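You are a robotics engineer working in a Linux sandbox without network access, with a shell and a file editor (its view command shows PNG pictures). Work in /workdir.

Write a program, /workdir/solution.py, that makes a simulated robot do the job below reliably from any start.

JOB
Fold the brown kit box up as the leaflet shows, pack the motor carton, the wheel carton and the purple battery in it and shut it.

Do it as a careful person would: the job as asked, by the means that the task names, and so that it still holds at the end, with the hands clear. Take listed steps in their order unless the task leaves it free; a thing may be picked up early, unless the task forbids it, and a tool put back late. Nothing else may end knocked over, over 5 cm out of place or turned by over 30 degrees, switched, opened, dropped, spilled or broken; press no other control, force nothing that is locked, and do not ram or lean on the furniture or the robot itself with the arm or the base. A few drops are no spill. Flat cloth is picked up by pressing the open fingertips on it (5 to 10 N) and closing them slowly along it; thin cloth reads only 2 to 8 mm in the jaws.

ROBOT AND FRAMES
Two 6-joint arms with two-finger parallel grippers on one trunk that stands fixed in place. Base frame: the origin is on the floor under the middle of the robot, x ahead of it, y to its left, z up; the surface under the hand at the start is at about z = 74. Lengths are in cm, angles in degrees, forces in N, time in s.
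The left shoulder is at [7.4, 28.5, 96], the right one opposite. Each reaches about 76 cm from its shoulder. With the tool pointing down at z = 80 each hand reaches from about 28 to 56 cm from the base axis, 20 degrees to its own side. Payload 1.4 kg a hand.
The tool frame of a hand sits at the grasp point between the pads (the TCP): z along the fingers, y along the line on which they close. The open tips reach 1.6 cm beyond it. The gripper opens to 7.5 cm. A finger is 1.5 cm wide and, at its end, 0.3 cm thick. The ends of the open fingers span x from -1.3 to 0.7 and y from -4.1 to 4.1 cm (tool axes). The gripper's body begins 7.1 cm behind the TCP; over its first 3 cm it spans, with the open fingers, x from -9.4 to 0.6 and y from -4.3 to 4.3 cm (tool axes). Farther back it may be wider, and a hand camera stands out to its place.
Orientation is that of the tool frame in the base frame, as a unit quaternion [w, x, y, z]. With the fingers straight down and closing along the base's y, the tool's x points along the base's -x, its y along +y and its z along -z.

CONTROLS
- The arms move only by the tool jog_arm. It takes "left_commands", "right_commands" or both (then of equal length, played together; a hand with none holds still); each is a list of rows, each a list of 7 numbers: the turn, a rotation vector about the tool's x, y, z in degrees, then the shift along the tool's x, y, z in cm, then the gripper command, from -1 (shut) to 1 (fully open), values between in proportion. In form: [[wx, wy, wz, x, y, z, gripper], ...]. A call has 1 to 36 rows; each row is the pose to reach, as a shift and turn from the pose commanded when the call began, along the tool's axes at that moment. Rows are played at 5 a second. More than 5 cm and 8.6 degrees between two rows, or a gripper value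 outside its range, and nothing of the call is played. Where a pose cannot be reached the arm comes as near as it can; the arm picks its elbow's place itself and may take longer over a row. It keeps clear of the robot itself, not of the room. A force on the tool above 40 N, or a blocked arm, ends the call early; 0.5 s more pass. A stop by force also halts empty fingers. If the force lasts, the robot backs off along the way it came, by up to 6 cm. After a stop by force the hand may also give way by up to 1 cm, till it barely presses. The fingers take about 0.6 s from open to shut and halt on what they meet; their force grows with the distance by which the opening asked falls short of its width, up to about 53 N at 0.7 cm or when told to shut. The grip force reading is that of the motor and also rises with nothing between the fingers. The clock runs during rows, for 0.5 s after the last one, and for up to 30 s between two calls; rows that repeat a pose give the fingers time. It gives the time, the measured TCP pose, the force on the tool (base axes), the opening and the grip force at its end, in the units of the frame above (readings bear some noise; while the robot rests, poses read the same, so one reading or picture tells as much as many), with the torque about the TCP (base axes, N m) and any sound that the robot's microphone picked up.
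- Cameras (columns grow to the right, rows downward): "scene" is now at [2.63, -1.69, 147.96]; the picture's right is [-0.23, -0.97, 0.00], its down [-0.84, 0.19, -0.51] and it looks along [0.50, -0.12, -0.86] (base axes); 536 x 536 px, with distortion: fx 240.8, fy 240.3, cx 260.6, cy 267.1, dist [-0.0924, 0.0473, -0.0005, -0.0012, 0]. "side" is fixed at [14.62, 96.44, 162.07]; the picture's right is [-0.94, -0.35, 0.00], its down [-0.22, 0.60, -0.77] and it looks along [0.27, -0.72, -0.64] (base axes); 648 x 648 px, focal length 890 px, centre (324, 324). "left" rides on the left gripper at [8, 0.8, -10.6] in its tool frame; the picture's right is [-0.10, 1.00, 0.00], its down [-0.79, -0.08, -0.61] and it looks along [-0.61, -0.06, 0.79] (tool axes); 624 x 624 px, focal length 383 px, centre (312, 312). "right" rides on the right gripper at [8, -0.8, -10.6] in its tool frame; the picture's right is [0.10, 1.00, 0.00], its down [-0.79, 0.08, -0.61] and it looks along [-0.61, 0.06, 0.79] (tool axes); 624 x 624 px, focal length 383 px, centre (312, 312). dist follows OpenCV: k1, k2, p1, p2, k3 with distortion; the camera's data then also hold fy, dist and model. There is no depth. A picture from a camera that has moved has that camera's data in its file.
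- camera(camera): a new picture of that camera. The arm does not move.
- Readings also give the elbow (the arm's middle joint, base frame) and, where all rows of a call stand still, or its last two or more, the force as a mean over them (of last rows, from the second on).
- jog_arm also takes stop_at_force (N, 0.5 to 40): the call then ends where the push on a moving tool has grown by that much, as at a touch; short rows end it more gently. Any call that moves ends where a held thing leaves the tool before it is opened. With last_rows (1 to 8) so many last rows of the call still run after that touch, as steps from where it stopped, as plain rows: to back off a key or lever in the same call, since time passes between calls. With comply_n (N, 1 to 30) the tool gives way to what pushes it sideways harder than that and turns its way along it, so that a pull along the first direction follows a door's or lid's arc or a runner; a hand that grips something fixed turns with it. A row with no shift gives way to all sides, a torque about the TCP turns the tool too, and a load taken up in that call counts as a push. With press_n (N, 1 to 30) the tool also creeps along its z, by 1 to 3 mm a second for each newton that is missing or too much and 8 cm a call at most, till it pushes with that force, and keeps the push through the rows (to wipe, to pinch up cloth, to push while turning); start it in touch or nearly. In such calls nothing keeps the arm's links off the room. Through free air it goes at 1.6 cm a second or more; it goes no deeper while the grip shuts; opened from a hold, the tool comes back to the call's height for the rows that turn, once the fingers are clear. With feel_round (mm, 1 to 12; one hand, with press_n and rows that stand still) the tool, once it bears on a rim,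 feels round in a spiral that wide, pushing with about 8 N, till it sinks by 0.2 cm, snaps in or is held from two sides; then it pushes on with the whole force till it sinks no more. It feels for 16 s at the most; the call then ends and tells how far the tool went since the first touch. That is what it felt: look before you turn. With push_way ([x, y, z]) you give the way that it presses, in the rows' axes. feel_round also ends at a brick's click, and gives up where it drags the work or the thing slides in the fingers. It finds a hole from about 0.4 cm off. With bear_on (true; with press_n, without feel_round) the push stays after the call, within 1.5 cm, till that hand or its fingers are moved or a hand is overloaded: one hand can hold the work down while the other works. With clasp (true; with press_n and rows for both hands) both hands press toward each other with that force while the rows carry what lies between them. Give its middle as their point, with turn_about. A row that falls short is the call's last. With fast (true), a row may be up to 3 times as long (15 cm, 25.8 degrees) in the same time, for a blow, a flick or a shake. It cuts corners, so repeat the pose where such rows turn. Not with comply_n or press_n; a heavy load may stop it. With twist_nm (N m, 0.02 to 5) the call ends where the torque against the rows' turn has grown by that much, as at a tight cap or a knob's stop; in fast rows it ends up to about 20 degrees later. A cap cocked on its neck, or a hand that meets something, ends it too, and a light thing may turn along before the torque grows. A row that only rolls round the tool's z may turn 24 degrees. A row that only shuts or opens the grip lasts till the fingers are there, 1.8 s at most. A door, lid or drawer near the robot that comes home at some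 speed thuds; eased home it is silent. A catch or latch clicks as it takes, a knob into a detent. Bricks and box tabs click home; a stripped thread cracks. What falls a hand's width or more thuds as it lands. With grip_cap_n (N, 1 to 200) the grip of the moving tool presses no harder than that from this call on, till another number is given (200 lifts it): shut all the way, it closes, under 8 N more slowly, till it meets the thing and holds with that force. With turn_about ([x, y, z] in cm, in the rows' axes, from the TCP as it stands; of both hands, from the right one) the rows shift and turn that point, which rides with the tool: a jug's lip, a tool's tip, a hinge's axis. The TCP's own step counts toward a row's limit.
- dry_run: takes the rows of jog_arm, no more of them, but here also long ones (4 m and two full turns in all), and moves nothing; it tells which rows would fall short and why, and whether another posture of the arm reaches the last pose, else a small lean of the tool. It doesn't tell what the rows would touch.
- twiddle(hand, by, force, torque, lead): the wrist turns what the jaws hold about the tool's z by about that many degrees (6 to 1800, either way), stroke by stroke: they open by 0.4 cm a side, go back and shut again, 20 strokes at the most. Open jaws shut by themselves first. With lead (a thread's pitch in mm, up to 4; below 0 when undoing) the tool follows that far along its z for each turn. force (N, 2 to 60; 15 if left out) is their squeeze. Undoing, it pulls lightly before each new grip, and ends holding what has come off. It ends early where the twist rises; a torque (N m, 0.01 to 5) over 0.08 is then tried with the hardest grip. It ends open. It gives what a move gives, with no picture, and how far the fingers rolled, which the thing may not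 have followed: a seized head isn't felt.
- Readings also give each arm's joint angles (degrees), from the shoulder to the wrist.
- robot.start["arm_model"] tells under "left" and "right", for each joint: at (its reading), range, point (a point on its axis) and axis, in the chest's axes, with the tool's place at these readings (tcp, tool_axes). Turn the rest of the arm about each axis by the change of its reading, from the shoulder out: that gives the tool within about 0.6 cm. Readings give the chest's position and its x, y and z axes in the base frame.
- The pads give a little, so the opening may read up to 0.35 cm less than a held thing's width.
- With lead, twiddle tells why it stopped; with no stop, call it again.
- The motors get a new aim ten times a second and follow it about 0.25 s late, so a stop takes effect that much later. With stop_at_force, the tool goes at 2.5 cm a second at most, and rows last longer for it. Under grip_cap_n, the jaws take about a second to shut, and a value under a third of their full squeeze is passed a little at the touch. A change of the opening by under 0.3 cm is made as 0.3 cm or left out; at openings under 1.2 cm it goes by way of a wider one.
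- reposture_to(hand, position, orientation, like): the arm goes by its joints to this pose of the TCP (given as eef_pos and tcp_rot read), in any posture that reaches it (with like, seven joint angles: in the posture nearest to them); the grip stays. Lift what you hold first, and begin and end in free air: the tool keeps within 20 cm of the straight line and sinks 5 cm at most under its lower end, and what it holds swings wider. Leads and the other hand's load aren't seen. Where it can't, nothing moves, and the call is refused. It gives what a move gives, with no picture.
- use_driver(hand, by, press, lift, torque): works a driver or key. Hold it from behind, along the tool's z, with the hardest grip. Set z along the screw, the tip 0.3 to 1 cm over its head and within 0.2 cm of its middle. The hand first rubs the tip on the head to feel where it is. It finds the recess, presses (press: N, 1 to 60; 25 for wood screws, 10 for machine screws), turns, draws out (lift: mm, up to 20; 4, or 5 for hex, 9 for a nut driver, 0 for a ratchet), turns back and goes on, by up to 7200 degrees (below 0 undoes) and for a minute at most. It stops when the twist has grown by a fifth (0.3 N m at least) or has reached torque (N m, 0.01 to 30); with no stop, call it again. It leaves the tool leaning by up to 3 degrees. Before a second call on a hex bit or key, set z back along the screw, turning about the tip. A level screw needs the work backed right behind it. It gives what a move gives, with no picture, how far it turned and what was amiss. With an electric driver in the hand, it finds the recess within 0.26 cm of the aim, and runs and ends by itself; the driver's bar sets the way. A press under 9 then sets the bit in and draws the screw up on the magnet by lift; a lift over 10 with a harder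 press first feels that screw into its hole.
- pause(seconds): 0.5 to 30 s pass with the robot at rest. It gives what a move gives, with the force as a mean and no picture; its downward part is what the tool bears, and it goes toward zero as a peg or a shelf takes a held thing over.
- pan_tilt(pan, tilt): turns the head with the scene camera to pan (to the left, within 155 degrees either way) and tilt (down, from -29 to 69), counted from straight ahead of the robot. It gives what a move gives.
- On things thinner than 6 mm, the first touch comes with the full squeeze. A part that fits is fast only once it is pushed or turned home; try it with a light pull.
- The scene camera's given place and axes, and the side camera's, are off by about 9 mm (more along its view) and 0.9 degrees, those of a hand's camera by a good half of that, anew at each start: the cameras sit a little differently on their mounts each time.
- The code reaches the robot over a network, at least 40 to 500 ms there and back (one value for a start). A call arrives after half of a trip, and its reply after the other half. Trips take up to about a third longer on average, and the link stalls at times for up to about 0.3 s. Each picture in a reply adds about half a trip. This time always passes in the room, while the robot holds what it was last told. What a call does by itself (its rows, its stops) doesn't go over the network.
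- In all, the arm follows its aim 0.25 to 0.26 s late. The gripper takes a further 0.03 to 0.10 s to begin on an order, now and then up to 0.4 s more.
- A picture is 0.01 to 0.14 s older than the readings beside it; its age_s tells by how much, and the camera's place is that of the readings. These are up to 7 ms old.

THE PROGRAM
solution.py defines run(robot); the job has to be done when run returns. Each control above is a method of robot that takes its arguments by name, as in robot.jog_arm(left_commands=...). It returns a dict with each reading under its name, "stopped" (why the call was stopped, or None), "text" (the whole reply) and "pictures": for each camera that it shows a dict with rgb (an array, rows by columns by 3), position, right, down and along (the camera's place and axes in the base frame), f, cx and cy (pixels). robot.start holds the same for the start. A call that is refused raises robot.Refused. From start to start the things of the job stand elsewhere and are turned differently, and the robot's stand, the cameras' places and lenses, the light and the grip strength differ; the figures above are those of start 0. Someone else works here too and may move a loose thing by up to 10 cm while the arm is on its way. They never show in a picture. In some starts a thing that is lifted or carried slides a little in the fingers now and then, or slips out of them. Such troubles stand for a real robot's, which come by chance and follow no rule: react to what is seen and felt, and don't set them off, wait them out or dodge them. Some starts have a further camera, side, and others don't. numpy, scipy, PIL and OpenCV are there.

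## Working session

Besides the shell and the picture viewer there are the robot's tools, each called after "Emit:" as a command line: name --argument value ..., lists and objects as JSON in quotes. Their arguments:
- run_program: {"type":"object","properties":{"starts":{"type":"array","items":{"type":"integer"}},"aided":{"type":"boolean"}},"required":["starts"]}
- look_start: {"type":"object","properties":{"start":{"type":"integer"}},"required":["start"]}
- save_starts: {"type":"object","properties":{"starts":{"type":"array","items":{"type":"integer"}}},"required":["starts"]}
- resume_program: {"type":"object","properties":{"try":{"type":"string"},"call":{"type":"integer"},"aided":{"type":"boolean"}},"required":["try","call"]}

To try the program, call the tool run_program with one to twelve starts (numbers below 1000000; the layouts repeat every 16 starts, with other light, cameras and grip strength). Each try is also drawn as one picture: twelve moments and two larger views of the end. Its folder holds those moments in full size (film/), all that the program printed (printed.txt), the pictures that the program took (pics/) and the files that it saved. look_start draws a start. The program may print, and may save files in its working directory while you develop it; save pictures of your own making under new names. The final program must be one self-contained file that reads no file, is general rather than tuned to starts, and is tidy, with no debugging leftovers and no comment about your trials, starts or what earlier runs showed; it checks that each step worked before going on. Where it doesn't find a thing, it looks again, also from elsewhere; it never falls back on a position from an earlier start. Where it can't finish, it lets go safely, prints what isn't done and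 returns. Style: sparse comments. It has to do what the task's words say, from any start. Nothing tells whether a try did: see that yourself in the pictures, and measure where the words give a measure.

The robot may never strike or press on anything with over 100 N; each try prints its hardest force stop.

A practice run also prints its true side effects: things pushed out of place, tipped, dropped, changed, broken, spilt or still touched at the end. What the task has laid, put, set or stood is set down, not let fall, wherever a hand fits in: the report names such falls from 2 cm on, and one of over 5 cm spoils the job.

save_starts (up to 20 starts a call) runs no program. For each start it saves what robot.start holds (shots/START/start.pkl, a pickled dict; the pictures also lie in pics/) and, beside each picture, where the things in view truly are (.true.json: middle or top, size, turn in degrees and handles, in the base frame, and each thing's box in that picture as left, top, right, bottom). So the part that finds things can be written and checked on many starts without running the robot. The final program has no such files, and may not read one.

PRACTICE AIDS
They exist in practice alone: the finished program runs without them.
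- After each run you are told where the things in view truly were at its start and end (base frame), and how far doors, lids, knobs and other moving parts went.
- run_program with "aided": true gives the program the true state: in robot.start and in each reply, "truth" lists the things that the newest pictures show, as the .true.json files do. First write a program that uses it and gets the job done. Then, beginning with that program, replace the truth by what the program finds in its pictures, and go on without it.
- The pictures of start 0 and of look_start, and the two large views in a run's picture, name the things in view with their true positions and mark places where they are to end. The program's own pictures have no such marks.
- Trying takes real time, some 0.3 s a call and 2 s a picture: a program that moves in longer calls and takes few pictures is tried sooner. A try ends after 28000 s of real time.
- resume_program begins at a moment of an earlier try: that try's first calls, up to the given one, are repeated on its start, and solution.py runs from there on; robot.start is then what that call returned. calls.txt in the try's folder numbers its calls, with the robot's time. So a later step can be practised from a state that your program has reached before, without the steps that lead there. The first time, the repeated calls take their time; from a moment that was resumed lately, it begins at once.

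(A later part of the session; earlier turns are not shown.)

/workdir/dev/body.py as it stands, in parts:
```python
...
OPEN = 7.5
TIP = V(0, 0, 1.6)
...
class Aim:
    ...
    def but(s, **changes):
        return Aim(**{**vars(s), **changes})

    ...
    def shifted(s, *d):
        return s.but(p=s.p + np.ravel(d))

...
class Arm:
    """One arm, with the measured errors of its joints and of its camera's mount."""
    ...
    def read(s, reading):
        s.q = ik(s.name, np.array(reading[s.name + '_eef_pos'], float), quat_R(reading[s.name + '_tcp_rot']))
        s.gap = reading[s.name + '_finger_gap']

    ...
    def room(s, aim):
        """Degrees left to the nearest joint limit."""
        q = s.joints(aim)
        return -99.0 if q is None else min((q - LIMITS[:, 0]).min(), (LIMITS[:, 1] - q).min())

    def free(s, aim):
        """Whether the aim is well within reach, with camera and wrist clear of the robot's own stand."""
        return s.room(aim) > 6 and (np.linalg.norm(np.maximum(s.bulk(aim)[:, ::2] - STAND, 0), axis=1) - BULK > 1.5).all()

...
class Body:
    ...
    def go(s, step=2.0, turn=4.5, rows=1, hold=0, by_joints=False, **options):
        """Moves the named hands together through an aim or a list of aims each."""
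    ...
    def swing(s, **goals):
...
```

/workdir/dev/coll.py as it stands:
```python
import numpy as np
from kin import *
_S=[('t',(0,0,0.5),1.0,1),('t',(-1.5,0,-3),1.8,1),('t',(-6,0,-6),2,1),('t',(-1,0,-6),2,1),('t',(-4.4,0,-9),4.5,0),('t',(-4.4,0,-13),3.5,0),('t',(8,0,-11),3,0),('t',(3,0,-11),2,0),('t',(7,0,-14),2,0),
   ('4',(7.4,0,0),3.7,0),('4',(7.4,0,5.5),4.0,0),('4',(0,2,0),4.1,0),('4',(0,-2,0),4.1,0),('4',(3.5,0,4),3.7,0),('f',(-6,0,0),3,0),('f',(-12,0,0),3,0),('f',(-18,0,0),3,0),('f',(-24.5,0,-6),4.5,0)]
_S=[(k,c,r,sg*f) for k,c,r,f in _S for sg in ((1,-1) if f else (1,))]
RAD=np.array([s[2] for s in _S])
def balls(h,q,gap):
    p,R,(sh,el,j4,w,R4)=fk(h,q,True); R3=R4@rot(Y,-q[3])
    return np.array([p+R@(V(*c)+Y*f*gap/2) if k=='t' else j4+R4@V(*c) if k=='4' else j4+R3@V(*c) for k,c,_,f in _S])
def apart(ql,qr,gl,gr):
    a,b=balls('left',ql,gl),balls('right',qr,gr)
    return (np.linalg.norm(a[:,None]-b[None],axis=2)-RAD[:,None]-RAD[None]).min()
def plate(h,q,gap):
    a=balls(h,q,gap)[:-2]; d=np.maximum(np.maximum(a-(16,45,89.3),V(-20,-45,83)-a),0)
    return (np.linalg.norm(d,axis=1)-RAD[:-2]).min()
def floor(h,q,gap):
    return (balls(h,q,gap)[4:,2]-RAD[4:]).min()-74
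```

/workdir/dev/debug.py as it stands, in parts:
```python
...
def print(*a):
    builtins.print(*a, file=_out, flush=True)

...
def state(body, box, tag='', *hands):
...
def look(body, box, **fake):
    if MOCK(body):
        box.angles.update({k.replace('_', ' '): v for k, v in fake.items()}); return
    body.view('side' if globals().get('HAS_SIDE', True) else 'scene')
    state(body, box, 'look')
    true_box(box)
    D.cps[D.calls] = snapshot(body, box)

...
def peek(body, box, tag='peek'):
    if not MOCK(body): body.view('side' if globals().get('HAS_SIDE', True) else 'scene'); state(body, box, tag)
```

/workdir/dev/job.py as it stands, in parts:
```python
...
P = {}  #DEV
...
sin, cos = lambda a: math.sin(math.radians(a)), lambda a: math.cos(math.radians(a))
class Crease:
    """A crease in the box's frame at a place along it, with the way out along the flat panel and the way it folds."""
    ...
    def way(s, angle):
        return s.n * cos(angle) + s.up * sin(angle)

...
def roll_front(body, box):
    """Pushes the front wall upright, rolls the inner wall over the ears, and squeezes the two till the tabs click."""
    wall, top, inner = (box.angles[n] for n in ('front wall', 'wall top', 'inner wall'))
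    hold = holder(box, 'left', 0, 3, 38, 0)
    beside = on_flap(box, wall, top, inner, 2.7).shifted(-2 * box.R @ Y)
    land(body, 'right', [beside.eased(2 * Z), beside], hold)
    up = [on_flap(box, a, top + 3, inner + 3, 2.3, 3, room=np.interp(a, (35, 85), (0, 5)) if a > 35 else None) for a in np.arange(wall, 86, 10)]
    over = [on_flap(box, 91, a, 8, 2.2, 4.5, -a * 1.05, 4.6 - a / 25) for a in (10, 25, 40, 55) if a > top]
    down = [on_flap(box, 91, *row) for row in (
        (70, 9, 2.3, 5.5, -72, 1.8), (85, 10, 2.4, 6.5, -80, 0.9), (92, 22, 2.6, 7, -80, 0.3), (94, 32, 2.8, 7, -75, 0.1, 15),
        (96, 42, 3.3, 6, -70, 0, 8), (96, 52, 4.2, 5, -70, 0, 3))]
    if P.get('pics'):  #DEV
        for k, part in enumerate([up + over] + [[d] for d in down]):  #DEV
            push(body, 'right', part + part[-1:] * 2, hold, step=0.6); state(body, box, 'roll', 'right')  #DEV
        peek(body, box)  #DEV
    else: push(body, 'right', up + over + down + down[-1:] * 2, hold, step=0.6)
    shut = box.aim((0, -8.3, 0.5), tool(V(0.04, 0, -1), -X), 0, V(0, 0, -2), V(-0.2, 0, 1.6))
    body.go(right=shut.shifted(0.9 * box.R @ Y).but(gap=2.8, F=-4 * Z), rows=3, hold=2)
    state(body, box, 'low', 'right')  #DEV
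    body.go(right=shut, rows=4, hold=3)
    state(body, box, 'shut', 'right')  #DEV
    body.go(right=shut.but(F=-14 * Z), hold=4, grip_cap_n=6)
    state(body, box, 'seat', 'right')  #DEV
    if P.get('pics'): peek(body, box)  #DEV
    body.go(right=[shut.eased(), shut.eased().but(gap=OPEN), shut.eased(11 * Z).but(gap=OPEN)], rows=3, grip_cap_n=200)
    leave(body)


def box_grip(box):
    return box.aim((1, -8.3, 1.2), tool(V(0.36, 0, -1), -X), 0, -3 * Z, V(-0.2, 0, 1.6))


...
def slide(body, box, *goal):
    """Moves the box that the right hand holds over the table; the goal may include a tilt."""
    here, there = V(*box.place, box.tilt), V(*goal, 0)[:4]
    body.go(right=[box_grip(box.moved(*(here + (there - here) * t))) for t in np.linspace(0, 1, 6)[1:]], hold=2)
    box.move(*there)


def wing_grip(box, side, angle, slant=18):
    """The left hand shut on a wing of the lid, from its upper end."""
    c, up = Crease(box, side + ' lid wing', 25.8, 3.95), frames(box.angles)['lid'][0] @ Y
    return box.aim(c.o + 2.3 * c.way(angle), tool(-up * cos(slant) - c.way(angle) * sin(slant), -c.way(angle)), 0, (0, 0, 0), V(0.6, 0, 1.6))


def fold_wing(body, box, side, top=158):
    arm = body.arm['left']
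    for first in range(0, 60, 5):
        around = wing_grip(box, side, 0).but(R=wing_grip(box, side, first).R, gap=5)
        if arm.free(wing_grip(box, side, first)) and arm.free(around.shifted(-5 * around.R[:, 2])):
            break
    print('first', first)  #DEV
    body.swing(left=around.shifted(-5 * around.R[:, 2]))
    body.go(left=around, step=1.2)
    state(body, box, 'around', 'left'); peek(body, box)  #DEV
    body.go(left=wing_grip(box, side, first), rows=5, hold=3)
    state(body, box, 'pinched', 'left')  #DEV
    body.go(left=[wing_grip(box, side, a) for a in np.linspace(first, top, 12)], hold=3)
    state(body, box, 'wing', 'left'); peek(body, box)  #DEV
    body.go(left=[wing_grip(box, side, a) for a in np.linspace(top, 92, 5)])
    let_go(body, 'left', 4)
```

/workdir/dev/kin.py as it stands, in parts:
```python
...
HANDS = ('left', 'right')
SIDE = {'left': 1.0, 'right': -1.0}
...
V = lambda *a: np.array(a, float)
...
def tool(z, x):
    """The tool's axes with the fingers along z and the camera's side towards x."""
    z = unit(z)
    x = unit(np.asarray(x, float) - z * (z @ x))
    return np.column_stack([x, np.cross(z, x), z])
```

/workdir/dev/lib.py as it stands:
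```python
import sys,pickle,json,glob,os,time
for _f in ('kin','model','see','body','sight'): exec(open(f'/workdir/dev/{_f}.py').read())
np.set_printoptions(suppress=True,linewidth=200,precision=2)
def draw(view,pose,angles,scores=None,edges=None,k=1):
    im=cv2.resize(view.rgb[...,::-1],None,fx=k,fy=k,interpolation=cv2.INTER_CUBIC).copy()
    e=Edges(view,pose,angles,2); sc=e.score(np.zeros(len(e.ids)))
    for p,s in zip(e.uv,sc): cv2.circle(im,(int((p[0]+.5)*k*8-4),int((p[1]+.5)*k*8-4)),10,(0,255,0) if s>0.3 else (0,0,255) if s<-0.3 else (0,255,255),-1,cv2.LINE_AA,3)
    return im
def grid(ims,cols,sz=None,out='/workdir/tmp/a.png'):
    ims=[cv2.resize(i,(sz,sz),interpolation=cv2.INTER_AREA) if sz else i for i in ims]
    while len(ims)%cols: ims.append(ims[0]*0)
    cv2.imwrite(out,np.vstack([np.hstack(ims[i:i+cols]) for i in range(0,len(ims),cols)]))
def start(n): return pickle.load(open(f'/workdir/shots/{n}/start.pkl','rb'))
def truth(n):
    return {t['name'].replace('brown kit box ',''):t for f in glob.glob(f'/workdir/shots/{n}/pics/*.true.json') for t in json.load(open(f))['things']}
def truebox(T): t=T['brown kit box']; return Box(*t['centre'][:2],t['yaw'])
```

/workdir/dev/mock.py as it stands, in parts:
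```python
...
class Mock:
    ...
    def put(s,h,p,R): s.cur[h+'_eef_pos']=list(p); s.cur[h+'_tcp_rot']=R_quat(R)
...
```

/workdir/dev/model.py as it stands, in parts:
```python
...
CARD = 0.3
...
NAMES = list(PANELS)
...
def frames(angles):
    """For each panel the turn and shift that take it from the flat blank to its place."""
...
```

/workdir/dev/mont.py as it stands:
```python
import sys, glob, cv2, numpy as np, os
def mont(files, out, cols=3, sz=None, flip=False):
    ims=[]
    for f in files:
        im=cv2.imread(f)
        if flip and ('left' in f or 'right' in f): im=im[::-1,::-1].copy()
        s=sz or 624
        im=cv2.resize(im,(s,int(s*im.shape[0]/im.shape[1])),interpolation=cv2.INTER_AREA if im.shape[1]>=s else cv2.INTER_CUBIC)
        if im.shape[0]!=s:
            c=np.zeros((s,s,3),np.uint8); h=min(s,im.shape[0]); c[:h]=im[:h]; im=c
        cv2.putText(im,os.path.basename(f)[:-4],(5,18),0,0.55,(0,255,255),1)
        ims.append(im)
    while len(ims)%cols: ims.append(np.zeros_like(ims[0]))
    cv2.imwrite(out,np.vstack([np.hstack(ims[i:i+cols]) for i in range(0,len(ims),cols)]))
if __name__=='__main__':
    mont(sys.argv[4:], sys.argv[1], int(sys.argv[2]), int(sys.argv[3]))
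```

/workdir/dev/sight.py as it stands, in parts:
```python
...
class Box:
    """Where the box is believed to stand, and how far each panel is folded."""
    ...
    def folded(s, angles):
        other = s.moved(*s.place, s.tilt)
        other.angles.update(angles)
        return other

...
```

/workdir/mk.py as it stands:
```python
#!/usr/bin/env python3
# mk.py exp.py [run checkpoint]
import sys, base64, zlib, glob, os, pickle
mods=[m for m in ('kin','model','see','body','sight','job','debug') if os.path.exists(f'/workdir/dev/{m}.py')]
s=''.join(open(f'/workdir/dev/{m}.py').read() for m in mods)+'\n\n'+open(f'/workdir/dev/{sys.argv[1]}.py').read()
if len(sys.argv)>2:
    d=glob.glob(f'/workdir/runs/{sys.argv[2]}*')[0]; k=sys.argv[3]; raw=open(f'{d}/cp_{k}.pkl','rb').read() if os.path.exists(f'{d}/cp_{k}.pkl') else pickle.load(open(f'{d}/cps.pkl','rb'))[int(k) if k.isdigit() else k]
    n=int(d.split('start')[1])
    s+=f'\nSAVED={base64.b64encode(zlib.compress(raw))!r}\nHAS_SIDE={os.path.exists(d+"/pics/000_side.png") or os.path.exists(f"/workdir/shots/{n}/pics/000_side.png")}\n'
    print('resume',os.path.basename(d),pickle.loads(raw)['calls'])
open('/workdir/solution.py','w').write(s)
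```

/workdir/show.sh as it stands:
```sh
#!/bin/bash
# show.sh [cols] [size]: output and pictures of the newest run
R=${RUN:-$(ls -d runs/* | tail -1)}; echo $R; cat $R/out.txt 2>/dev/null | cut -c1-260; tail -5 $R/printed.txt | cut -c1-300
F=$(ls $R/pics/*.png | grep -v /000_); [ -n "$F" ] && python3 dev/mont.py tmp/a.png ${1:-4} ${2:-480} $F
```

View /workdir/tmp/a.png

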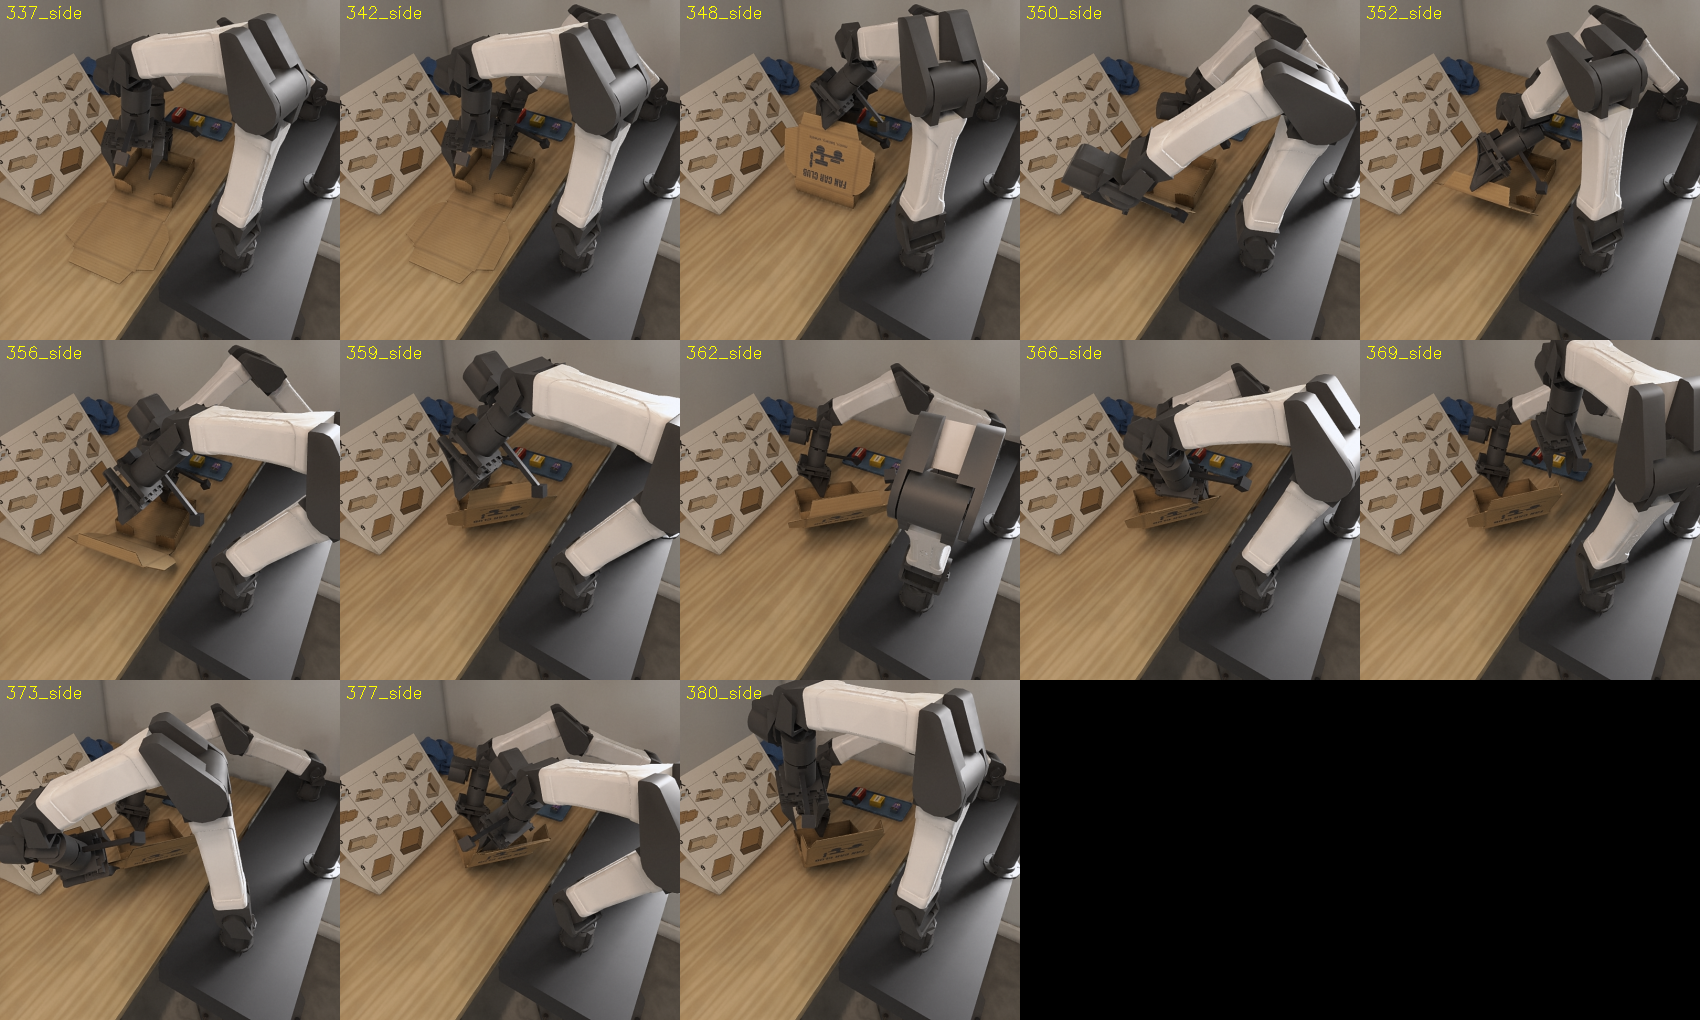

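```bash
cd /workdir && cat > tmp/w3.py <<'E'
exec(open('/workdir/dev/lib.py').read()); exec(open('/workdir/dev/job.py').read())
arm=Arm('left',start(11)); r=Arm('right',start(11))
def rng(box,side,sl):
    ok=[a for a in range(0,181,10) if arm.free(g:=wing_grip(box,side,a,sl)) and (a>40 or arm.free(g.shifted(-5*g.R[:,2])))]
    return (f'{ok[0]:3}-{ok[-1]:3}'+('*' if len(ok)!=(ok[-1]-ok[0])//10+1 else ' ') if ok else 'none    ')
for sl in (30,45):
 for x,y in ((36,10),(41,10)):
  for yaw in (15,30,45,60):
    out=f'{sl}: {x},{y} yaw {yaw:2} R{r.room(box_grip(Box(x,y,yaw))):3.0f}'
    for side in ('left','right'):
      out+=' || '+side
      for t in (0,10,20):
        box=Box(x,y,yaw,t).folded({'back wall':34,'lid':8})
        out+=f' {42+t}:'+rng(box,side,sl)
    print(out)
E
python3 tmp/w3.py
```

```text
30: 36,10 yaw 15 R 62 || left 42: 60-180  52: 30-180  62: 30-110  || right 42: 60-130  52: 70-140  62: 90-140 
30: 36,10 yaw 30 R 61 || left 42: 90-180  52: 10-180  62: 20-180* || right 42: 50-150  52: 50-160  62: 90-160 
30: 36,10 yaw 45 R 58 || left 42:none     52: 10-180  62: 50-180  || right 42:  0-140  52: 50-170  62: 70-180 
30: 36,10 yaw 60 R 52 || left 42:none     52: 10-170  62: 50-180  || right 42:  0-140  52:  0-180  62: 50-180 
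30: 41,10 yaw 15 R 56 || left 42: 50-170  52: 20-150  62: 10-100  || right 42: 70-130  52: 80-140  62:100-140 
30: 41,10 yaw 30 R 54 || left 42: 50-180  52:  0-180  62:  0-180  || right 42: 50-150  52: 60-160  62:100-160 
30: 41,10 yaw 45 R 49 || left 42: 70-180  52: 10-180  62:  0-180* || right 42: 20-150  52: 50-170  62: 90-180 
30: 41,10 yaw 60 R 39 || left 42: 80-160  52: 10-180  62: 50-180  || right 42:  0-150  52:  0-180  62: 50-180 
45: 36,10 yaw 15 R 62 || left 42: 60-150  52: 30-130  62: 50- 80  || right 42: 70-140  52: 80-150  62:100-150 
45: 36,10 yaw 30 R 61 || left 42: 90-180  52: 20-180  62: 50- 60  || right 42: 50-140  52: 80-160  62:100-170 
45: 36,10 yaw 45 R 58 || left 42:none     52: 50-180  62:140-180  || right 42: 50-140  52: 60-170  62:110-180 
45: 36,10 yaw 60 R 52 || left 42:none     52: 50-170  62:120-180  || right 42:  0-130  52: 50-160  62:130-180 
45: 41,10 yaw 15 R 56 || left 42: 50-140  52: 20-120  62:  0- 80  || right 42: 80-140  52: 90-140  62:110-150 
45: 41,10 yaw 30 R 54 || left 42: 50-180  52: 20-140  62:  0- 70* || right 42: 60-150  52: 80-160  62:110-170 
45: 41,10 yaw 45 R 49 || left 42: 70-180  52: 20-180  62:160-180  || right 42: 50-150  52: 70-170  62:110-180 
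45: 41,10 yaw 60 R 39 || left 42: 70-170  52: 50-180  62:130-180  || right 42:  0-150  52: 50-170  62:130-180 
```

```bash
cd /workdir && python3 - <<'E'
s=open('dev/job.py').read()
s=s.replace("def wing_grip(box, side, angle, slant=18):\n","def wing_grip(box, side, angle, slant=18):\n    slant = P.get('slant', slant)  #DEV\n")
s=s.replace("' lid wing', 25.8, 3.95)","' lid wing', P.get('v', 25.8), 3.95)").replace("c.o + 2.3 * c.way(angle), tool(-up","c.o + P.get('r', 2.3) * c.way(angle), tool(-up")
open('dev/job.py','w').write(s)
E
cat > dev/e48.py <<'E'
def exp(body, box):
    P['mute'] = NAMES[1:4] + ['left side', 'right side', 'left front ear', 'right front ear', 'left back ear', 'right back ear']
    P.update(slant=28, r=2.6, v=26.3)
    fold_wing(body, box, 'left', 178); look(body, box)
    P.update(slant=18, r=2.6, v=26.7)
    fold_wing(body, box, 'right', 172); look(body, box)
E
./mk.py e48 096 295 && python3 dev/mock.py 11; cat tmp/out.txt | grep -v '^\[' 
```

```text
resume 096_start11 295
mock ok 51
first 0
first 55
```

Emit:
resume_program --try "096_start11" --call 295 --aided true

```text
start 11: the program ran to its end; ended at 885 s after 20 calls; force stops 0; side effects: kit box front is still touched; kit box inner is still touched; picture: runs/097_start11/film.png
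truly, at the start (base frame, cm): brown kit box middle [38.7, 5.2, 74.1], turned 9.0 degrees; motor carton middle [48.6, -21.8, 75.9], turned -85.0 degrees; brown kit box inside top [38.7, 5.4, 74.3], turned 9.0 degrees; wheel carton middle [41.2, -22.2, 75.6], turned -85.0 degrees; purple battery middle [33.7, -22.6, 75.2], turned -90.0 degrees; blue parts tray middle [41.2, -22.2, 74.6], turned -87.0 degrees; brown kit box inner wall middle [41.3, -11.1, 74.1], turned to 0.0 degrees (shut 90.0, open 0.0); brown kit box left side middle [27.3, 3.4, 74.1], turned to 0.0 degrees (shut 90.0, open 0.0); brown kit box left front ear middle [29.0, -7.7, 74.1], turned to -0.0 degrees (shut 90.0, open 0.0); brown kit box wall top middle [40.9, -8.4, 74.1], turned to -0.0 degrees (shut 90.0, open 0.0); brown kit box front wall middle [40.4, -5.7, 74.1], turned to -0.0 degrees (shut 90.0, open 0.0); brown kit box left back ear middle [25.6, 14.3, 74.1], turned to 0.0 degrees (shut 90.0, open 0.0); brown kit box back wall middle [37.0, 16.2, 74.1], turned to -0.0 degrees (shut 90.0, open 0.0); brown kit box right front ear middle [51.9, -4.1, 74.1], turned to -0.0 degrees (shut 90.0, open 0.0); brown kit box left lid wing middle [24.9, 25.3, 74.1], turned to 0.0 degrees (shut 90.0, open 0.0); brown kit box right side middle [50.1, 7.0, 74.1], turned to 0.0 degrees (shut 90.0, open 0.0)
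truly, at the end (base frame, cm): brown kit box middle [42.2, 9.1, 77.5], turned 43.0 degrees; motor carton middle [48.6, -21.8, 75.9], turned -85.0 degrees; brown kit box inside top [42.1, 9.2, 77.7], turned 43.0 degrees; wheel carton middle [41.2, -22.2, 75.6], turned -85.0 degrees; purple battery middle [33.7, -22.6, 75.2], turned -90.0 degrees; brown kit box inner wall middle [47.9, 3.0, 77.6], turned to 94.9 degrees (shut 90.0, open 0.0); brown kit box front wall middle [48.4, 2.6, 77.3], turned to 89.5 degrees (shut 90.0, open 0.0); brown kit box wall top middle [48.5, 2.1, 79.7], turned to 85.8 degrees (shut 90.0, open 0.0); brown kit box left front ear middle [43.7, -1.4, 76.7], turned to 89.6 degrees (shut 90.0, open 0.0); brown kit box lid flap middle [25.6, 23.7, 98.5], turned to -1.6 degrees (shut 90.0, open 0.0); brown kit box right lid wing middle [37.5, 25.0, 92.6], turned to 81.0 degrees (shut 90.0, open 0.0); brown kit box right side middle [49.1, 14.7, 80.7], turned to 90.1 degrees (shut 90.0, open 0.0); brown kit box left side middle [35.9, 2.2, 79.0], turned to 91.4 degrees (shut 90.0, open 0.0); brown kit box lid middle [30.2, 20.0, 90.4], turned to 4.5 degrees (shut 90.0, open 0.0); brown kit box right back ear middle [41.6, 18.4, 82.9], turned to 91.8 degrees (shut 90.0, open 0.0); brown kit box left back ear middle [32.2, 9.7, 81.6], turned to 89.6 degrees (shut 90.0, open 0.0)
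truly, parts that move: brown kit box inner wall turns from 90 (shut) to 0 (open) degrees: 0 at the start, 0 to 98.2 on the way, 94.9 at the end; brown kit box left side turns from 90 (shut) to 0 (open) degrees: 0 at the start, 0 to 91.4 on the way, 91.4 at the end; brown kit box left front ear turns from 90 (shut) to 0 (open) degrees: -0 at the start, -0 to 89.6 on the way, 89.6 at the end; brown kit box wall top turns from 90 (shut) to 0 (open) degrees: -0 at the start, -0 to 85.8 on the way, 85.8 at the end; brown kit box front wall turns from 90 (shut) to 0 (open) degrees: -0 at the start, -0 to 90.4 on the way, 89.5 at the end; brown kit box left back ear turns from 90 (shut) to 0 (open) degrees: 0 at the start, 0 to 89.7 on the way, 89.6 at the end; brown kit box back wall turns from 90 (shut) to 0 (open) degrees: -0 at the start, -4.1 to 90.5 on the way, 33.1 at the end; brown kit box right front ear turns from 90 (shut) to 0 (open) degrees: -0 at the start, -0 to 89.6 on the way, 89.6 at the end
```

```bash
cd /workdir && ./show.sh 4 340
```

```text
runs/097_start11
first 0
[297 834s] around: box -0.6 0.1 0.1 y2 t19 | BW 28 LID 3 FLAP 51 LLW 1 | l -11.1,23.0,10.8 e 0.2,0.2,-0.0 F -2,1,2 g 5.0/0
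[298 834s] peek: box -0.6 0.1 0.1 y2 t19 | BW 28 LID 3 FLAP 51 LLW 1
[299 836s] pinched: box -0.6 0.1 0.1 y2 t19 | BW 34 LID 4 FLAP 51 LLW -2 | l -11.2,22.7,10.8 e 0.1,-0.1,0.1 F -3,3,2 g 0.2/54
[301 848s] wing: box -0.1 -0.3 1.3 y5 t19 | BW 22 LID 7 FLAP -18 LLW 154 | l -7.1,23.5,10.8 e -1.0,0.9,-0.0 F 7,3,7 g 0.3/53
[302 848s] peek: box -0.1 -0.3 1.3 y5 t19 | BW 22 LID 7 FLAP -18 LLW 154
[305 855s] look: box 0.5 -0.3 1.2 y5 t19 | BW 31 LID 4 FLAP -2 LLW 82
first 0
[307 862s] around: box 0.1 0.4 1.1 y0 t20 | BW 27 LID 2 FLAP -2 | l 11.2,23.7,9.8 e -0.1,0.1,-0.4 F -1,-1,-1 g 5.0/0
[308 862s] peek: box 0.1 0.4 1.1 y0 t20 | BW 27 LID 2 FLAP -2
[309 865s] pinched: box 0.1 0.4 1.1 y0 t20 | BW 32 LID 1 FLAP -1 RLW 4 | l 11.4,23.6,9.8 e 0.1,-0.0,-0.4 F -1,-1,-0 g 0.2/53
[311 876s] wing: box -0.0 -0.7 1.9 y-6 t20 | BW 15 LID 7 FLAP -13 LLW 82 RLW 142 | l 6.6,24.1,10.9 e 0.5,0.7,0.4 F -5,5,5 g 0.3/53
[312 876s] peek: box -0.0 -0.7 1.9 y-6 t20 | BW 15 LID 7 FLAP -13 LLW 82 RLW 142
[315 885s] look: box -0.1 -0.5 0.8 y-7 t18 | BW 32 LID 4 FLAP -2 RLW 81
```

```bash
cd /workdir && python3 - <<'E'
s=open('dev/job.py').read()
s=s.replace("    slant = P.get('slant', slant)  #DEV\n","").replace("P.get('v', 25.8)","25.8").replace("P.get('r', 2.3)","2.3")
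s=s.replace("def fold_wing(body, box, side, top=158)","def fold_wing(body, box, side, top=156)")
s+='''

def press_wing(body, box, side, top=174):
    """Lays the lid back and presses a wing flat on it. The finger's sloping side keeps the push steep, so the box stays put."""
    R, at = (tool(V(0.0, 0, -1), -X), V(-0.8, 0, 1.6)) if side == 'left' else (tool(V(0.6, 0, -1), Y), TIP)
    inward = X * SIDE[side]

    def aim(a, share=0.0, down=0.0):
        b = box.folded({n: box.angles[n] * share for n in ('back wall', 'lid')})
        c = Crease(b, side + ' lid wing', 22.5, 3.95)
        tip = c.at(a) - 1.2 * c.way(max(a, 130)) + np.interp(a, (130, 170), (0.3, 0)) * c.up
        return box.aim(tip, R, 0, down * (inward * np.interp(a, (90, 135, 170), (0.45, 0.4, 0.12)) - Z), at)
    first = box.angles[side + ' lid wing']
    above = aim(first, 1).shifted(-0.4 * box.R @ inward)
    body.swing(left=above.shifted(5 * Z))
    body.go(left=[above] + [aim(first, share) for share in (0.6, 0.3, 0)], step=1.2)
    state(body, box, 'laid', 'left')  #DEV
    over = [aim(a, 0, np.interp(a, (80, 100, 135, 170), (3, 7, 11, 18))) for a in np.r_[np.arange(first, top, 10), top, top, top]]
    if P.get('pics'):  #DEV
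        for k in range(0, len(over), 2): body.go(left=over[k:k + 2], step=0.7, hold=2); state(body, box, 'p', 'left')  #DEV
        peek(body, box)  #DEV
    body.go(left=over + [aim(top - 10)], step=0.7)
    body.go(left=[aim(a) for a in (140, 115, 90)] + [aim(90).shifted(-2 * box.R @ inward + 2 * Z), aim(90).shifted(-2 * box.R @ inward + 14 * Z)], step=1.5)
'''
s=s.replace("        peek(body, box)  #DEV\n    body.go(left=over + [aim(top - 10)]","        peek(body, box); over = []  #DEV\n    body.go(left=over + [aim(top - 10)]")
open('dev/job.py','w').write(s)
E
cat > dev/e49.py <<'E'
def exp(body, box):
    P['mute'] = NAMES[1:4] + ['left side', 'right side', 'left front ear', 'right front ear', 'left back ear', 'right back ear']
    P.update(pics=1)
    body.swing(left=body.arm['left'].aim.shifted(5 * Z))
    slide(body, box, 39, 9, 0); look(body, box)
    for side in HANDS:
        press_wing(body, box, side); look(body, box)
E
./mk.py e49 096 315 && python3 dev/mock.py 11; cat tmp/out.txt | grep -v '^\[' 
```

```text
resume 096_start11 315
mock ok 53
  near press_wing:1102:left arms/sent/plate/table/joint/endlag [18.5 17.3  0.8  6.6 24.7 -1.2]
  near press_wing:1099:right arms/sent/plate/table/joint/endlag [ 14.1  13.    8.3   5.1  32.5 -28.3]
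```

Emit:
resume_program --try "096_start11" --call 315 --aided true

```text
start 11: the program ran to its end; ended at 925 s after 23 calls; force stops 0; side effects: kit box front is still touched; kit box inner is still touched; kit box right dust is still touched; picture: runs/098_start11/film.png
truly, at the start (base frame, cm): brown kit box middle [38.7, 5.2, 74.1], turned 9.0 degrees; motor carton middle [48.6, -21.8, 75.9], turned -85.0 degrees; brown kit box inside top [38.7, 5.4, 74.3], turned 9.0 degrees; wheel carton middle [41.2, -22.2, 75.6], turned -85.0 degrees; purple battery middle [33.7, -22.6, 75.2], turned -90.0 degrees; blue parts tray middle [41.2, -22.2, 74.6], turned -87.0 degrees; brown kit box inner wall middle [41.3, -11.1, 74.1], turned to 0.0 degrees (shut 90.0, open 0.0); brown kit box left side middle [27.3, 3.4, 74.1], turned to 0.0 degrees (shut 90.0, open 0.0); brown kit box left front ear middle [29.0, -7.7, 74.1], turned to -0.0 degrees (shut 90.0, open 0.0); brown kit box wall top middle [40.9, -8.4, 74.1], turned to -0.0 degrees (shut 90.0, open 0.0); brown kit box front wall middle [40.4, -5.7, 74.1], turned to -0.0 degrees (shut 90.0, open 0.0); brown kit box left back ear middle [25.6, 14.3, 74.1], turned to 0.0 degrees (shut 90.0, open 0.0); brown kit box back wall middle [37.0, 16.2, 74.1], turned to -0.0 degrees (shut 90.0, open 0.0); brown kit box right front ear middle [51.9, -4.1, 74.1], turned to -0.0 degrees (shut 90.0, open 0.0); brown kit box left lid wing middle [24.9, 25.3, 74.1], turned to 0.0 degrees (shut 90.0, open 0.0); brown kit box right side middle [50.1, 7.0, 74.1], turned to 0.0 degrees (shut 90.0, open 0.0)
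truly, at the end (base frame, cm): brown kit box middle [38.4, 8.5, 74.2], turned 3.0 degrees; brown kit box inside top [38.4, 8.6, 74.3], turned 3.0 degrees; purple battery middle [33.7, -22.6, 75.2], turned -90.0 degrees; brown kit box inner wall middle [38.8, 0.5, 76.7], turned to 96.4 degrees (shut 90.0, open 0.0); brown kit box front wall middle [38.8, -0.2, 76.6], turned to 90.4 degrees (shut 90.0, open 0.0); brown kit box right lid wing middle [44.7, 30.8, 75.5], turned to 133.2 degrees (shut 90.0, open 0.0); brown kit box wall top middle [38.8, 0.2, 79.0], turned to 84.2 degrees (shut 90.0, open 0.0); brown kit box left front ear middle [32.6, -0.2, 76.6], turned to 89.8 degrees (shut 90.0, open 0.0); brown kit box lid middle [37.3, 30.1, 74.2], turned to 0.0 degrees (shut 90.0, open 0.0); brown kit box right side middle [47.5, 8.9, 76.6], turned to 90.1 degrees (shut 90.0, open 0.0); brown kit box left side middle [29.3, 8.0, 76.7], turned to 91.4 degrees (shut 90.0, open 0.0); brown kit box lid flap middle [36.8, 40.2, 74.2], turned to 1.5 degrees (shut 90.0, open 0.0); brown kit box back wall middle [37.8, 19.5, 74.2], turned to -0.0 degrees (shut 90.0, open 0.0); brown kit box right back ear middle [44.4, 17.0, 76.6], turned to 91.7 degrees (shut 90.0, open 0.0); brown kit box left lid wing middle [28.3, 29.9, 76.1], turned to 81.8 degrees (shut 90.0, open 0.0); brown kit box left back ear middle [31.6, 16.5, 76.6], turned to 89.5 degrees (shut 90.0, open 0.0)
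truly, parts that move: brown kit box inner wall turns from 90 (shut) to 0 (open) degrees: 0 at the start, 0 to 97.3 on the way, 96.4 at the end; brown kit box left side turns from 90 (shut) to 0 (open) degrees: 0 at the start, 0 to 91.4 on the way, 91.4 at the end; brown kit box left front ear turns from 90 (shut) to 0 (open) degrees: -0 at the start, -0 to 89.8 on the way, 89.8 at the end; brown kit box wall top turns from 90 (shut) to 0 (open) degrees: -0 at the start, -0 to 84.2 on the way, 84.2 at the end; brown kit box front wall turns from 90 (shut) to 0 (open) degrees: -0 at the start, -0 to 90.4 on the way, 90.4 at the end; brown kit box left back ear turns from 90 (shut) to 0 (open) degrees: 0 at the start, 0 to 89.7 on the way, 89.5 at the end; brown kit box back wall turns from 90 (shut) to 0 (open) degrees: -0 at the start, -0 to 35.6 on the way, -0 at the end; brown kit box right front ear turns from 90 (shut) to 0 (open) degrees: -0 at the start, -0 to -0 on the way, -0 at the end
```

```bash
cd /workdir && ./show.sh 3 480
```

```text
runs/098_start11
[318 888s] look: box 0.2 -0.1 0.2 y1 t0 | BW 35 FLAP 1
[320 894s] laid: box -0.0 -0.1 0.2 y-1 t0 | BW 2 LID 2 FLAP 1 LLW 82 | l -10.9,22.7,3.3 e -0.8,0.2,-0.1 F 1,-0,1 g 0.0/40
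[321 896s] p: box 0.2 -0.2 0.1 y-2 t0 | BW 2 LID 2 FLAP 1 LLW 103 | l -8.6,22.9,3.1 e 0.9,0.4,-0.4 F 2,-1,-2 g 0.0/41
[322 898s] p: box 0.4 -0.3 0.1 y-3 t0 | LID 2 FLAP 1 LLW 116 | l -7.1,22.9,2.4 e 1.1,0.4,-0.8 F 2,-1,-1 g 0.0/41
[323 899s] p: box 0.8 -0.4 0.2 y-5 t0 | FLAP 1 LLW 125 | l -5.8,22.9,1.6 e 1.2,0.4,-1.0 F 3,-1,-0 g 0.0/40
[324 901s] p: box 0.9 -0.5 0.2 y-5 t0 | FLAP 1 LLW 129 | l -6.2,22.9,0.3 e 0.1,0.4,-1.4 F 3,-1,-2 g 0.0/41
[325 902s] p: box 1.0 -0.5 0.2 y-5 t0 | FLAP 1 LLW 133 | l -6.3,22.9,-0.1 e -0.3,0.4,-0.8 F 2,-1,-11 g 0.0/41
[326 904s] p: box 1.0 -0.5 0.2 y-5 t0 | FLAP 1 LLW 133 | l -6.3,22.9,-0.1 e -0.3,0.4,-0.7 F 2,-1,-12 g 0.0/40
[327 905s] p: box 1.0 -0.5 0.2 y-5 t0 | FLAP 1 LLW 133 | l -6.3,22.9,-0.1 e -0.3,0.4,-0.7 F 2,-1,-12 g 0.0/40
[328 905s] peek: box 1.0 -0.5 0.2 y-5 t0 | FLAP 1 LLW 133 RLW 83
[331 911s] look: box 0.6 -0.5 0.2 y-3 t0 | BW 1 LLW 82
[333 918s] laid: box -0.1 -0.0 0.2 y0 t0 | BW 1 LID 2 FLAP 1 RLW 83 | l 10.1,22.5,3.5 e 0.0,-0.0,0.0 F 1,0,-1 g 0.0/40
[334 920s] p: box -0.2 -0.0 0.2 y1 t0 | FLAP 2 RLW 126 | l 7.1,22.5,2.0 e -2.3,0.0,-1.5 F -1,0,-5 g 0.0/41
[335 921s] p: box -1.3 0.1 0.2 y4 t0 | FLAP 2 RLW 129 | l 5.3,22.6,1.0 e -2.8,0.1,-2.2 F -3,-0,-6 g 0.0/40
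[336 923s] p: box -1.4 0.1 0.2 y5 t0 | FLAP 2 RLW 131 | l 5.0,22.5,1.0 e -1.9,0.0,-1.6 F -4,0,-9 g 0.0/40
   !! 337 stopped in row 4 (left hand): the arm was blocked; the commanded pose is now the measured one
FAILED stopped in row 4 (left hand): the arm was blocked; the commanded pose is now the measured one ['exp:1245', 'press_wing:1099', 'go:540']
[337 925s] at failure: box -1.4 0.1 0.2 y5 t0 | FLAP 2 RLW 133 | l 5.1,22.6,0.3 e 0.0,-0.0,0.0 F 0,0,-0 g 0.0/41 | r 0.2,-8.2,1.2 e 0.0,0.0,0.0 F -0,0,-0 g 0.9/54
```

```bash
cd /workdir && python3 - <<'E'
s=open('dev/job.py').read()
s=s[:s.index('def press_wing')]+'''def press_wing(body, box, side, lean=23):
    """One fingertip pins the lid to the table, and the shutting jaws draw the other over the wing and press it flat."""
    inward = X * SIDE[side]
    R = tool(-inward * sin(lean) - Z * cos(lean), Y)

    def aim(gap, down=0.0, share=0.0):
        lid, place = frames({n: box.angles[n] * share for n in ('back wall', 'lid')})['lid']
        return box.aim(lid @ (V(0, 23, CARD) - 3.7 * inward) + place, R, gap, -down * Z, V(0, np.sign(R[:, 1] @ inward) * gap / 2, 1.6))
    body.swing(left=aim(OPEN, 0, 1).shifted(6 * Z))
    body.go(left=[aim(OPEN, 0, share) for share in (1, 0.6, 0.3, 0)] + [aim(OPEN, 10)], step=1.2, hold=1)
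    state(body, box, 'laid', 'left')  #DEV
    over = [aim(gap, np.interp(gap, (1.5, 6), (22, 14))) for gap in np.arange(7, 1.2, -0.4)]
    if P.get('pics'):  #DEV
        for k in range(0, len(over), 3): body.go(left=over[k:k + 3] + [over[k + 2].but(F=-12 * Z)], hold=1); state(body, box, 'p', 'left')  #DEV
        peek(body, box); over = over[-1:]  #DEV
    body.go(left=over + over[-1:] * 3 + [aim(gap, 10) for gap in (2, 3, 4, 5, 6, OPEN)] + [aim(OPEN)])
    body.go(left=[aim(OPEN, 0, share).shifted(2 * Z) for share in (0, 0.5)] + [aim(OPEN, 0, 1).shifted(7 * Z)])
'''
open('dev/job.py','w').write(s)
E
cat > dev/e49.py <<'E'
def exp(body, box):
    P['mute'] = NAMES[1:4] + ['left side', 'right side', 'left front ear', 'right front ear', 'left back ear', 'right back ear']
    for side in HANDS:
        P.update(pics=side == 'left')
        press_wing(body, box, side); look(body, box)
E
./mk.py e49 098 318 && python3 dev/mock.py 11; cat tmp/out.txt | grep -v '^\[' 
```

```text
resume 098_start11 318
mock ok 45
```

Emit:
resume_program --try "098_start11" --call 318 --aided true

```text
start 11: the program ran to its end; ended at 931 s after 16 calls; force stops 0; side effects: kit box front is still touched; kit box inner is still touched; picture: runs/099_start11/film.png
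truly, at the start (base frame, cm): brown kit box middle [38.7, 5.2, 74.1], turned 9.0 degrees; motor carton middle [48.6, -21.8, 75.9], turned -85.0 degrees; brown kit box inside top [38.7, 5.4, 74.3], turned 9.0 degrees; wheel carton middle [41.2, -22.2, 75.6], turned -85.0 degrees; purple battery middle [33.7, -22.6, 75.2], turned -90.0 degrees; blue parts tray middle [41.2, -22.2, 74.6], turned -87.0 degrees; brown kit box inner wall middle [41.3, -11.1, 74.1], turned to 0.0 degrees (shut 90.0, open 0.0); brown kit box left side middle [27.3, 3.4, 74.1], turned to 0.0 degrees (shut 90.0, open 0.0); brown kit box left front ear middle [29.0, -7.7, 74.1], turned to -0.0 degrees (shut 90.0, open 0.0); brown kit box wall top middle [40.9, -8.4, 74.1], turned to -0.0 degrees (shut 90.0, open 0.0); brown kit box front wall middle [40.4, -5.7, 74.1], turned to -0.0 degrees (shut 90.0, open 0.0); brown kit box left back ear middle [25.6, 14.3, 74.1], turned to 0.0 degrees (shut 90.0, open 0.0); brown kit box back wall middle [37.0, 16.2, 74.1], turned to -0.0 degrees (shut 90.0, open 0.0); brown kit box right front ear middle [51.9, -4.1, 74.1], turned to -0.0 degrees (shut 90.0, open 0.0); brown kit box left lid wing middle [24.9, 25.3, 74.1], turned to 0.0 degrees (shut 90.0, open 0.0); brown kit box right side middle [50.1, 7.0, 74.1], turned to 0.0 degrees (shut 90.0, open 0.0)
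truly, at the end (base frame, cm): brown kit box middle [38.9, 8.7, 74.2], turned 1.0 degrees; motor carton middle [48.6, -21.8, 75.9], turned -85.0 degrees; brown kit box inside top [38.9, 8.9, 74.3], turned 1.0 degrees; wheel carton middle [41.2, -22.2, 75.6], turned -85.0 degrees; purple battery middle [33.7, -22.6, 75.2], turned -90.0 degrees; brown kit box inner wall middle [39.0, 0.7, 76.7], turned to 96.5 degrees (shut 90.0, open 0.0); brown kit box front wall middle [39.0, 0.1, 76.6], turned to 90.0 degrees (shut 90.0, open 0.0); brown kit box wall top middle [39.0, 0.4, 79.0], turned to 84.1 degrees (shut 90.0, open 0.0); brown kit box right front ear middle [45.2, 0.4, 76.6], turned to 89.6 degrees (shut 90.0, open 0.0); brown kit box left front ear middle [32.8, 0.3, 76.5], turned to 89.6 degrees (shut 90.0, open 0.0); brown kit box right lid wing middle [47.3, 30.7, 76.2], turned to 89.7 degrees (shut 90.0, open 0.0); brown kit box right side middle [48.0, 8.8, 76.6], turned to 90.1 degrees (shut 90.0, open 0.0); brown kit box lid middle [38.6, 30.3, 74.3], turned to 1.0 degrees (shut 90.0, open 0.0); brown kit box left side middle [29.8, 8.6, 76.6], turned to 91.4 degrees (shut 90.0, open 0.0); brown kit box lid flap middle [38.5, 40.4, 74.6], turned to 2.1 degrees (shut 90.0, open 0.0); brown kit box right back ear middle [45.2, 17.0, 76.5], turned to 91.7 degrees (shut 90.0, open 0.0)
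truly, parts that move: brown kit box inner wall turns from 90 (shut) to 0 (open) degrees: 0 at the start, 0 to 96.5 on the way, 96.5 at the end; brown kit box left side turns from 90 (shut) to 0 (open) degrees: 0 at the start, 0 to 91.4 on the way, 91.4 at the end; brown kit box left front ear turns from 90 (shut) to 0 (open) degrees: -0 at the start, -0 to 89.6 on the way, 89.6 at the end; brown kit box wall top turns from 90 (shut) to 0 (open) degrees: -0 at the start, -0 to 84.1 on the way, 84.1 at the end; brown kit box front wall turns from 90 (shut) to 0 (open) degrees: -0 at the start, -0 to 90 on the way, 90 at the end; brown kit box left back ear turns from 90 (shut) to 0 (open) degrees: 0 at the start, 0 to 89.6 on the way, 89.6 at the end; brown kit box back wall turns from 90 (shut) to 0 (open) degrees: -0 at the start, -0 to 34.8 on the way, 0 at the end; brown kit box right front ear turns from 90 (shut) to 0 (open) degrees: -0 at the start, -0 to 89.6 on the way, 89.6 at the end
```

```bash
cd /workdir && ./show.sh 3 480
```

```text
runs/099_start11
[320 896s] laid: box 0.0 0.0 0.2 y0 t0 | FLAP 1 LLW 82 | l -3.9,22.9,0.2 e -0.2,-0.1,-0.1 F 0,0,-10 g 7.5/0
[321 898s] p: box -0.1 0.0 0.2 y0 t0 | FLAP 1 LLW 95 | l -4.1,22.9,0.2 e -0.4,-0.1,-0.1 F 0,0,-12 g 6.1/0
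[322 900s] p: box -0.1 0.0 0.2 y0 t0 | FLAP 1 LLW 109 | l -4.4,22.9,0.3 e -0.7,-0.1,-0.0 F 0,0,-13 g 5.0/0
[323 902s] p: box -0.1 0.0 0.2 y0 t0 | FLAP 2 LLW 129 | l -4.7,22.9,0.3 e -1.0,-0.1,-0.0 F 0,0,-12 g 3.8/0
[324 905s] p: box -0.1 0.0 0.2 y0 t0 | FLAP 2 LLW 150 | l -5.0,22.9,0.3 e -1.3,-0.1,0.0 F 1,0,-12 g 2.6/0
[325 908s] p: box -0.1 0.0 0.2 y0 t0 | FLAP 2 LLW 167 | l -5.2,22.9,0.3 e -1.5,-0.1,0.0 F 1,0,-12 g 1.3/0
[326 908s] peek: box -0.1 0.0 0.2 y0 t0 | FLAP 2 LLW 167
[329 915s] look: box -0.1 -0.1 0.2 y0 t0 | LID 1 LLW 97
[331 922s] laid: box -0.1 0.0 0.2 y-1 t0 | FLAP 2 RLW 83 | l 3.8,23.0,0.3 e 0.1,-0.0,-0.0 F -0,-0,-10 g 7.4/0
[334 931s] look: box -0.2 -0.1 0.2 y0 t0 | LID 1 FLAP 2 RLW 90
```

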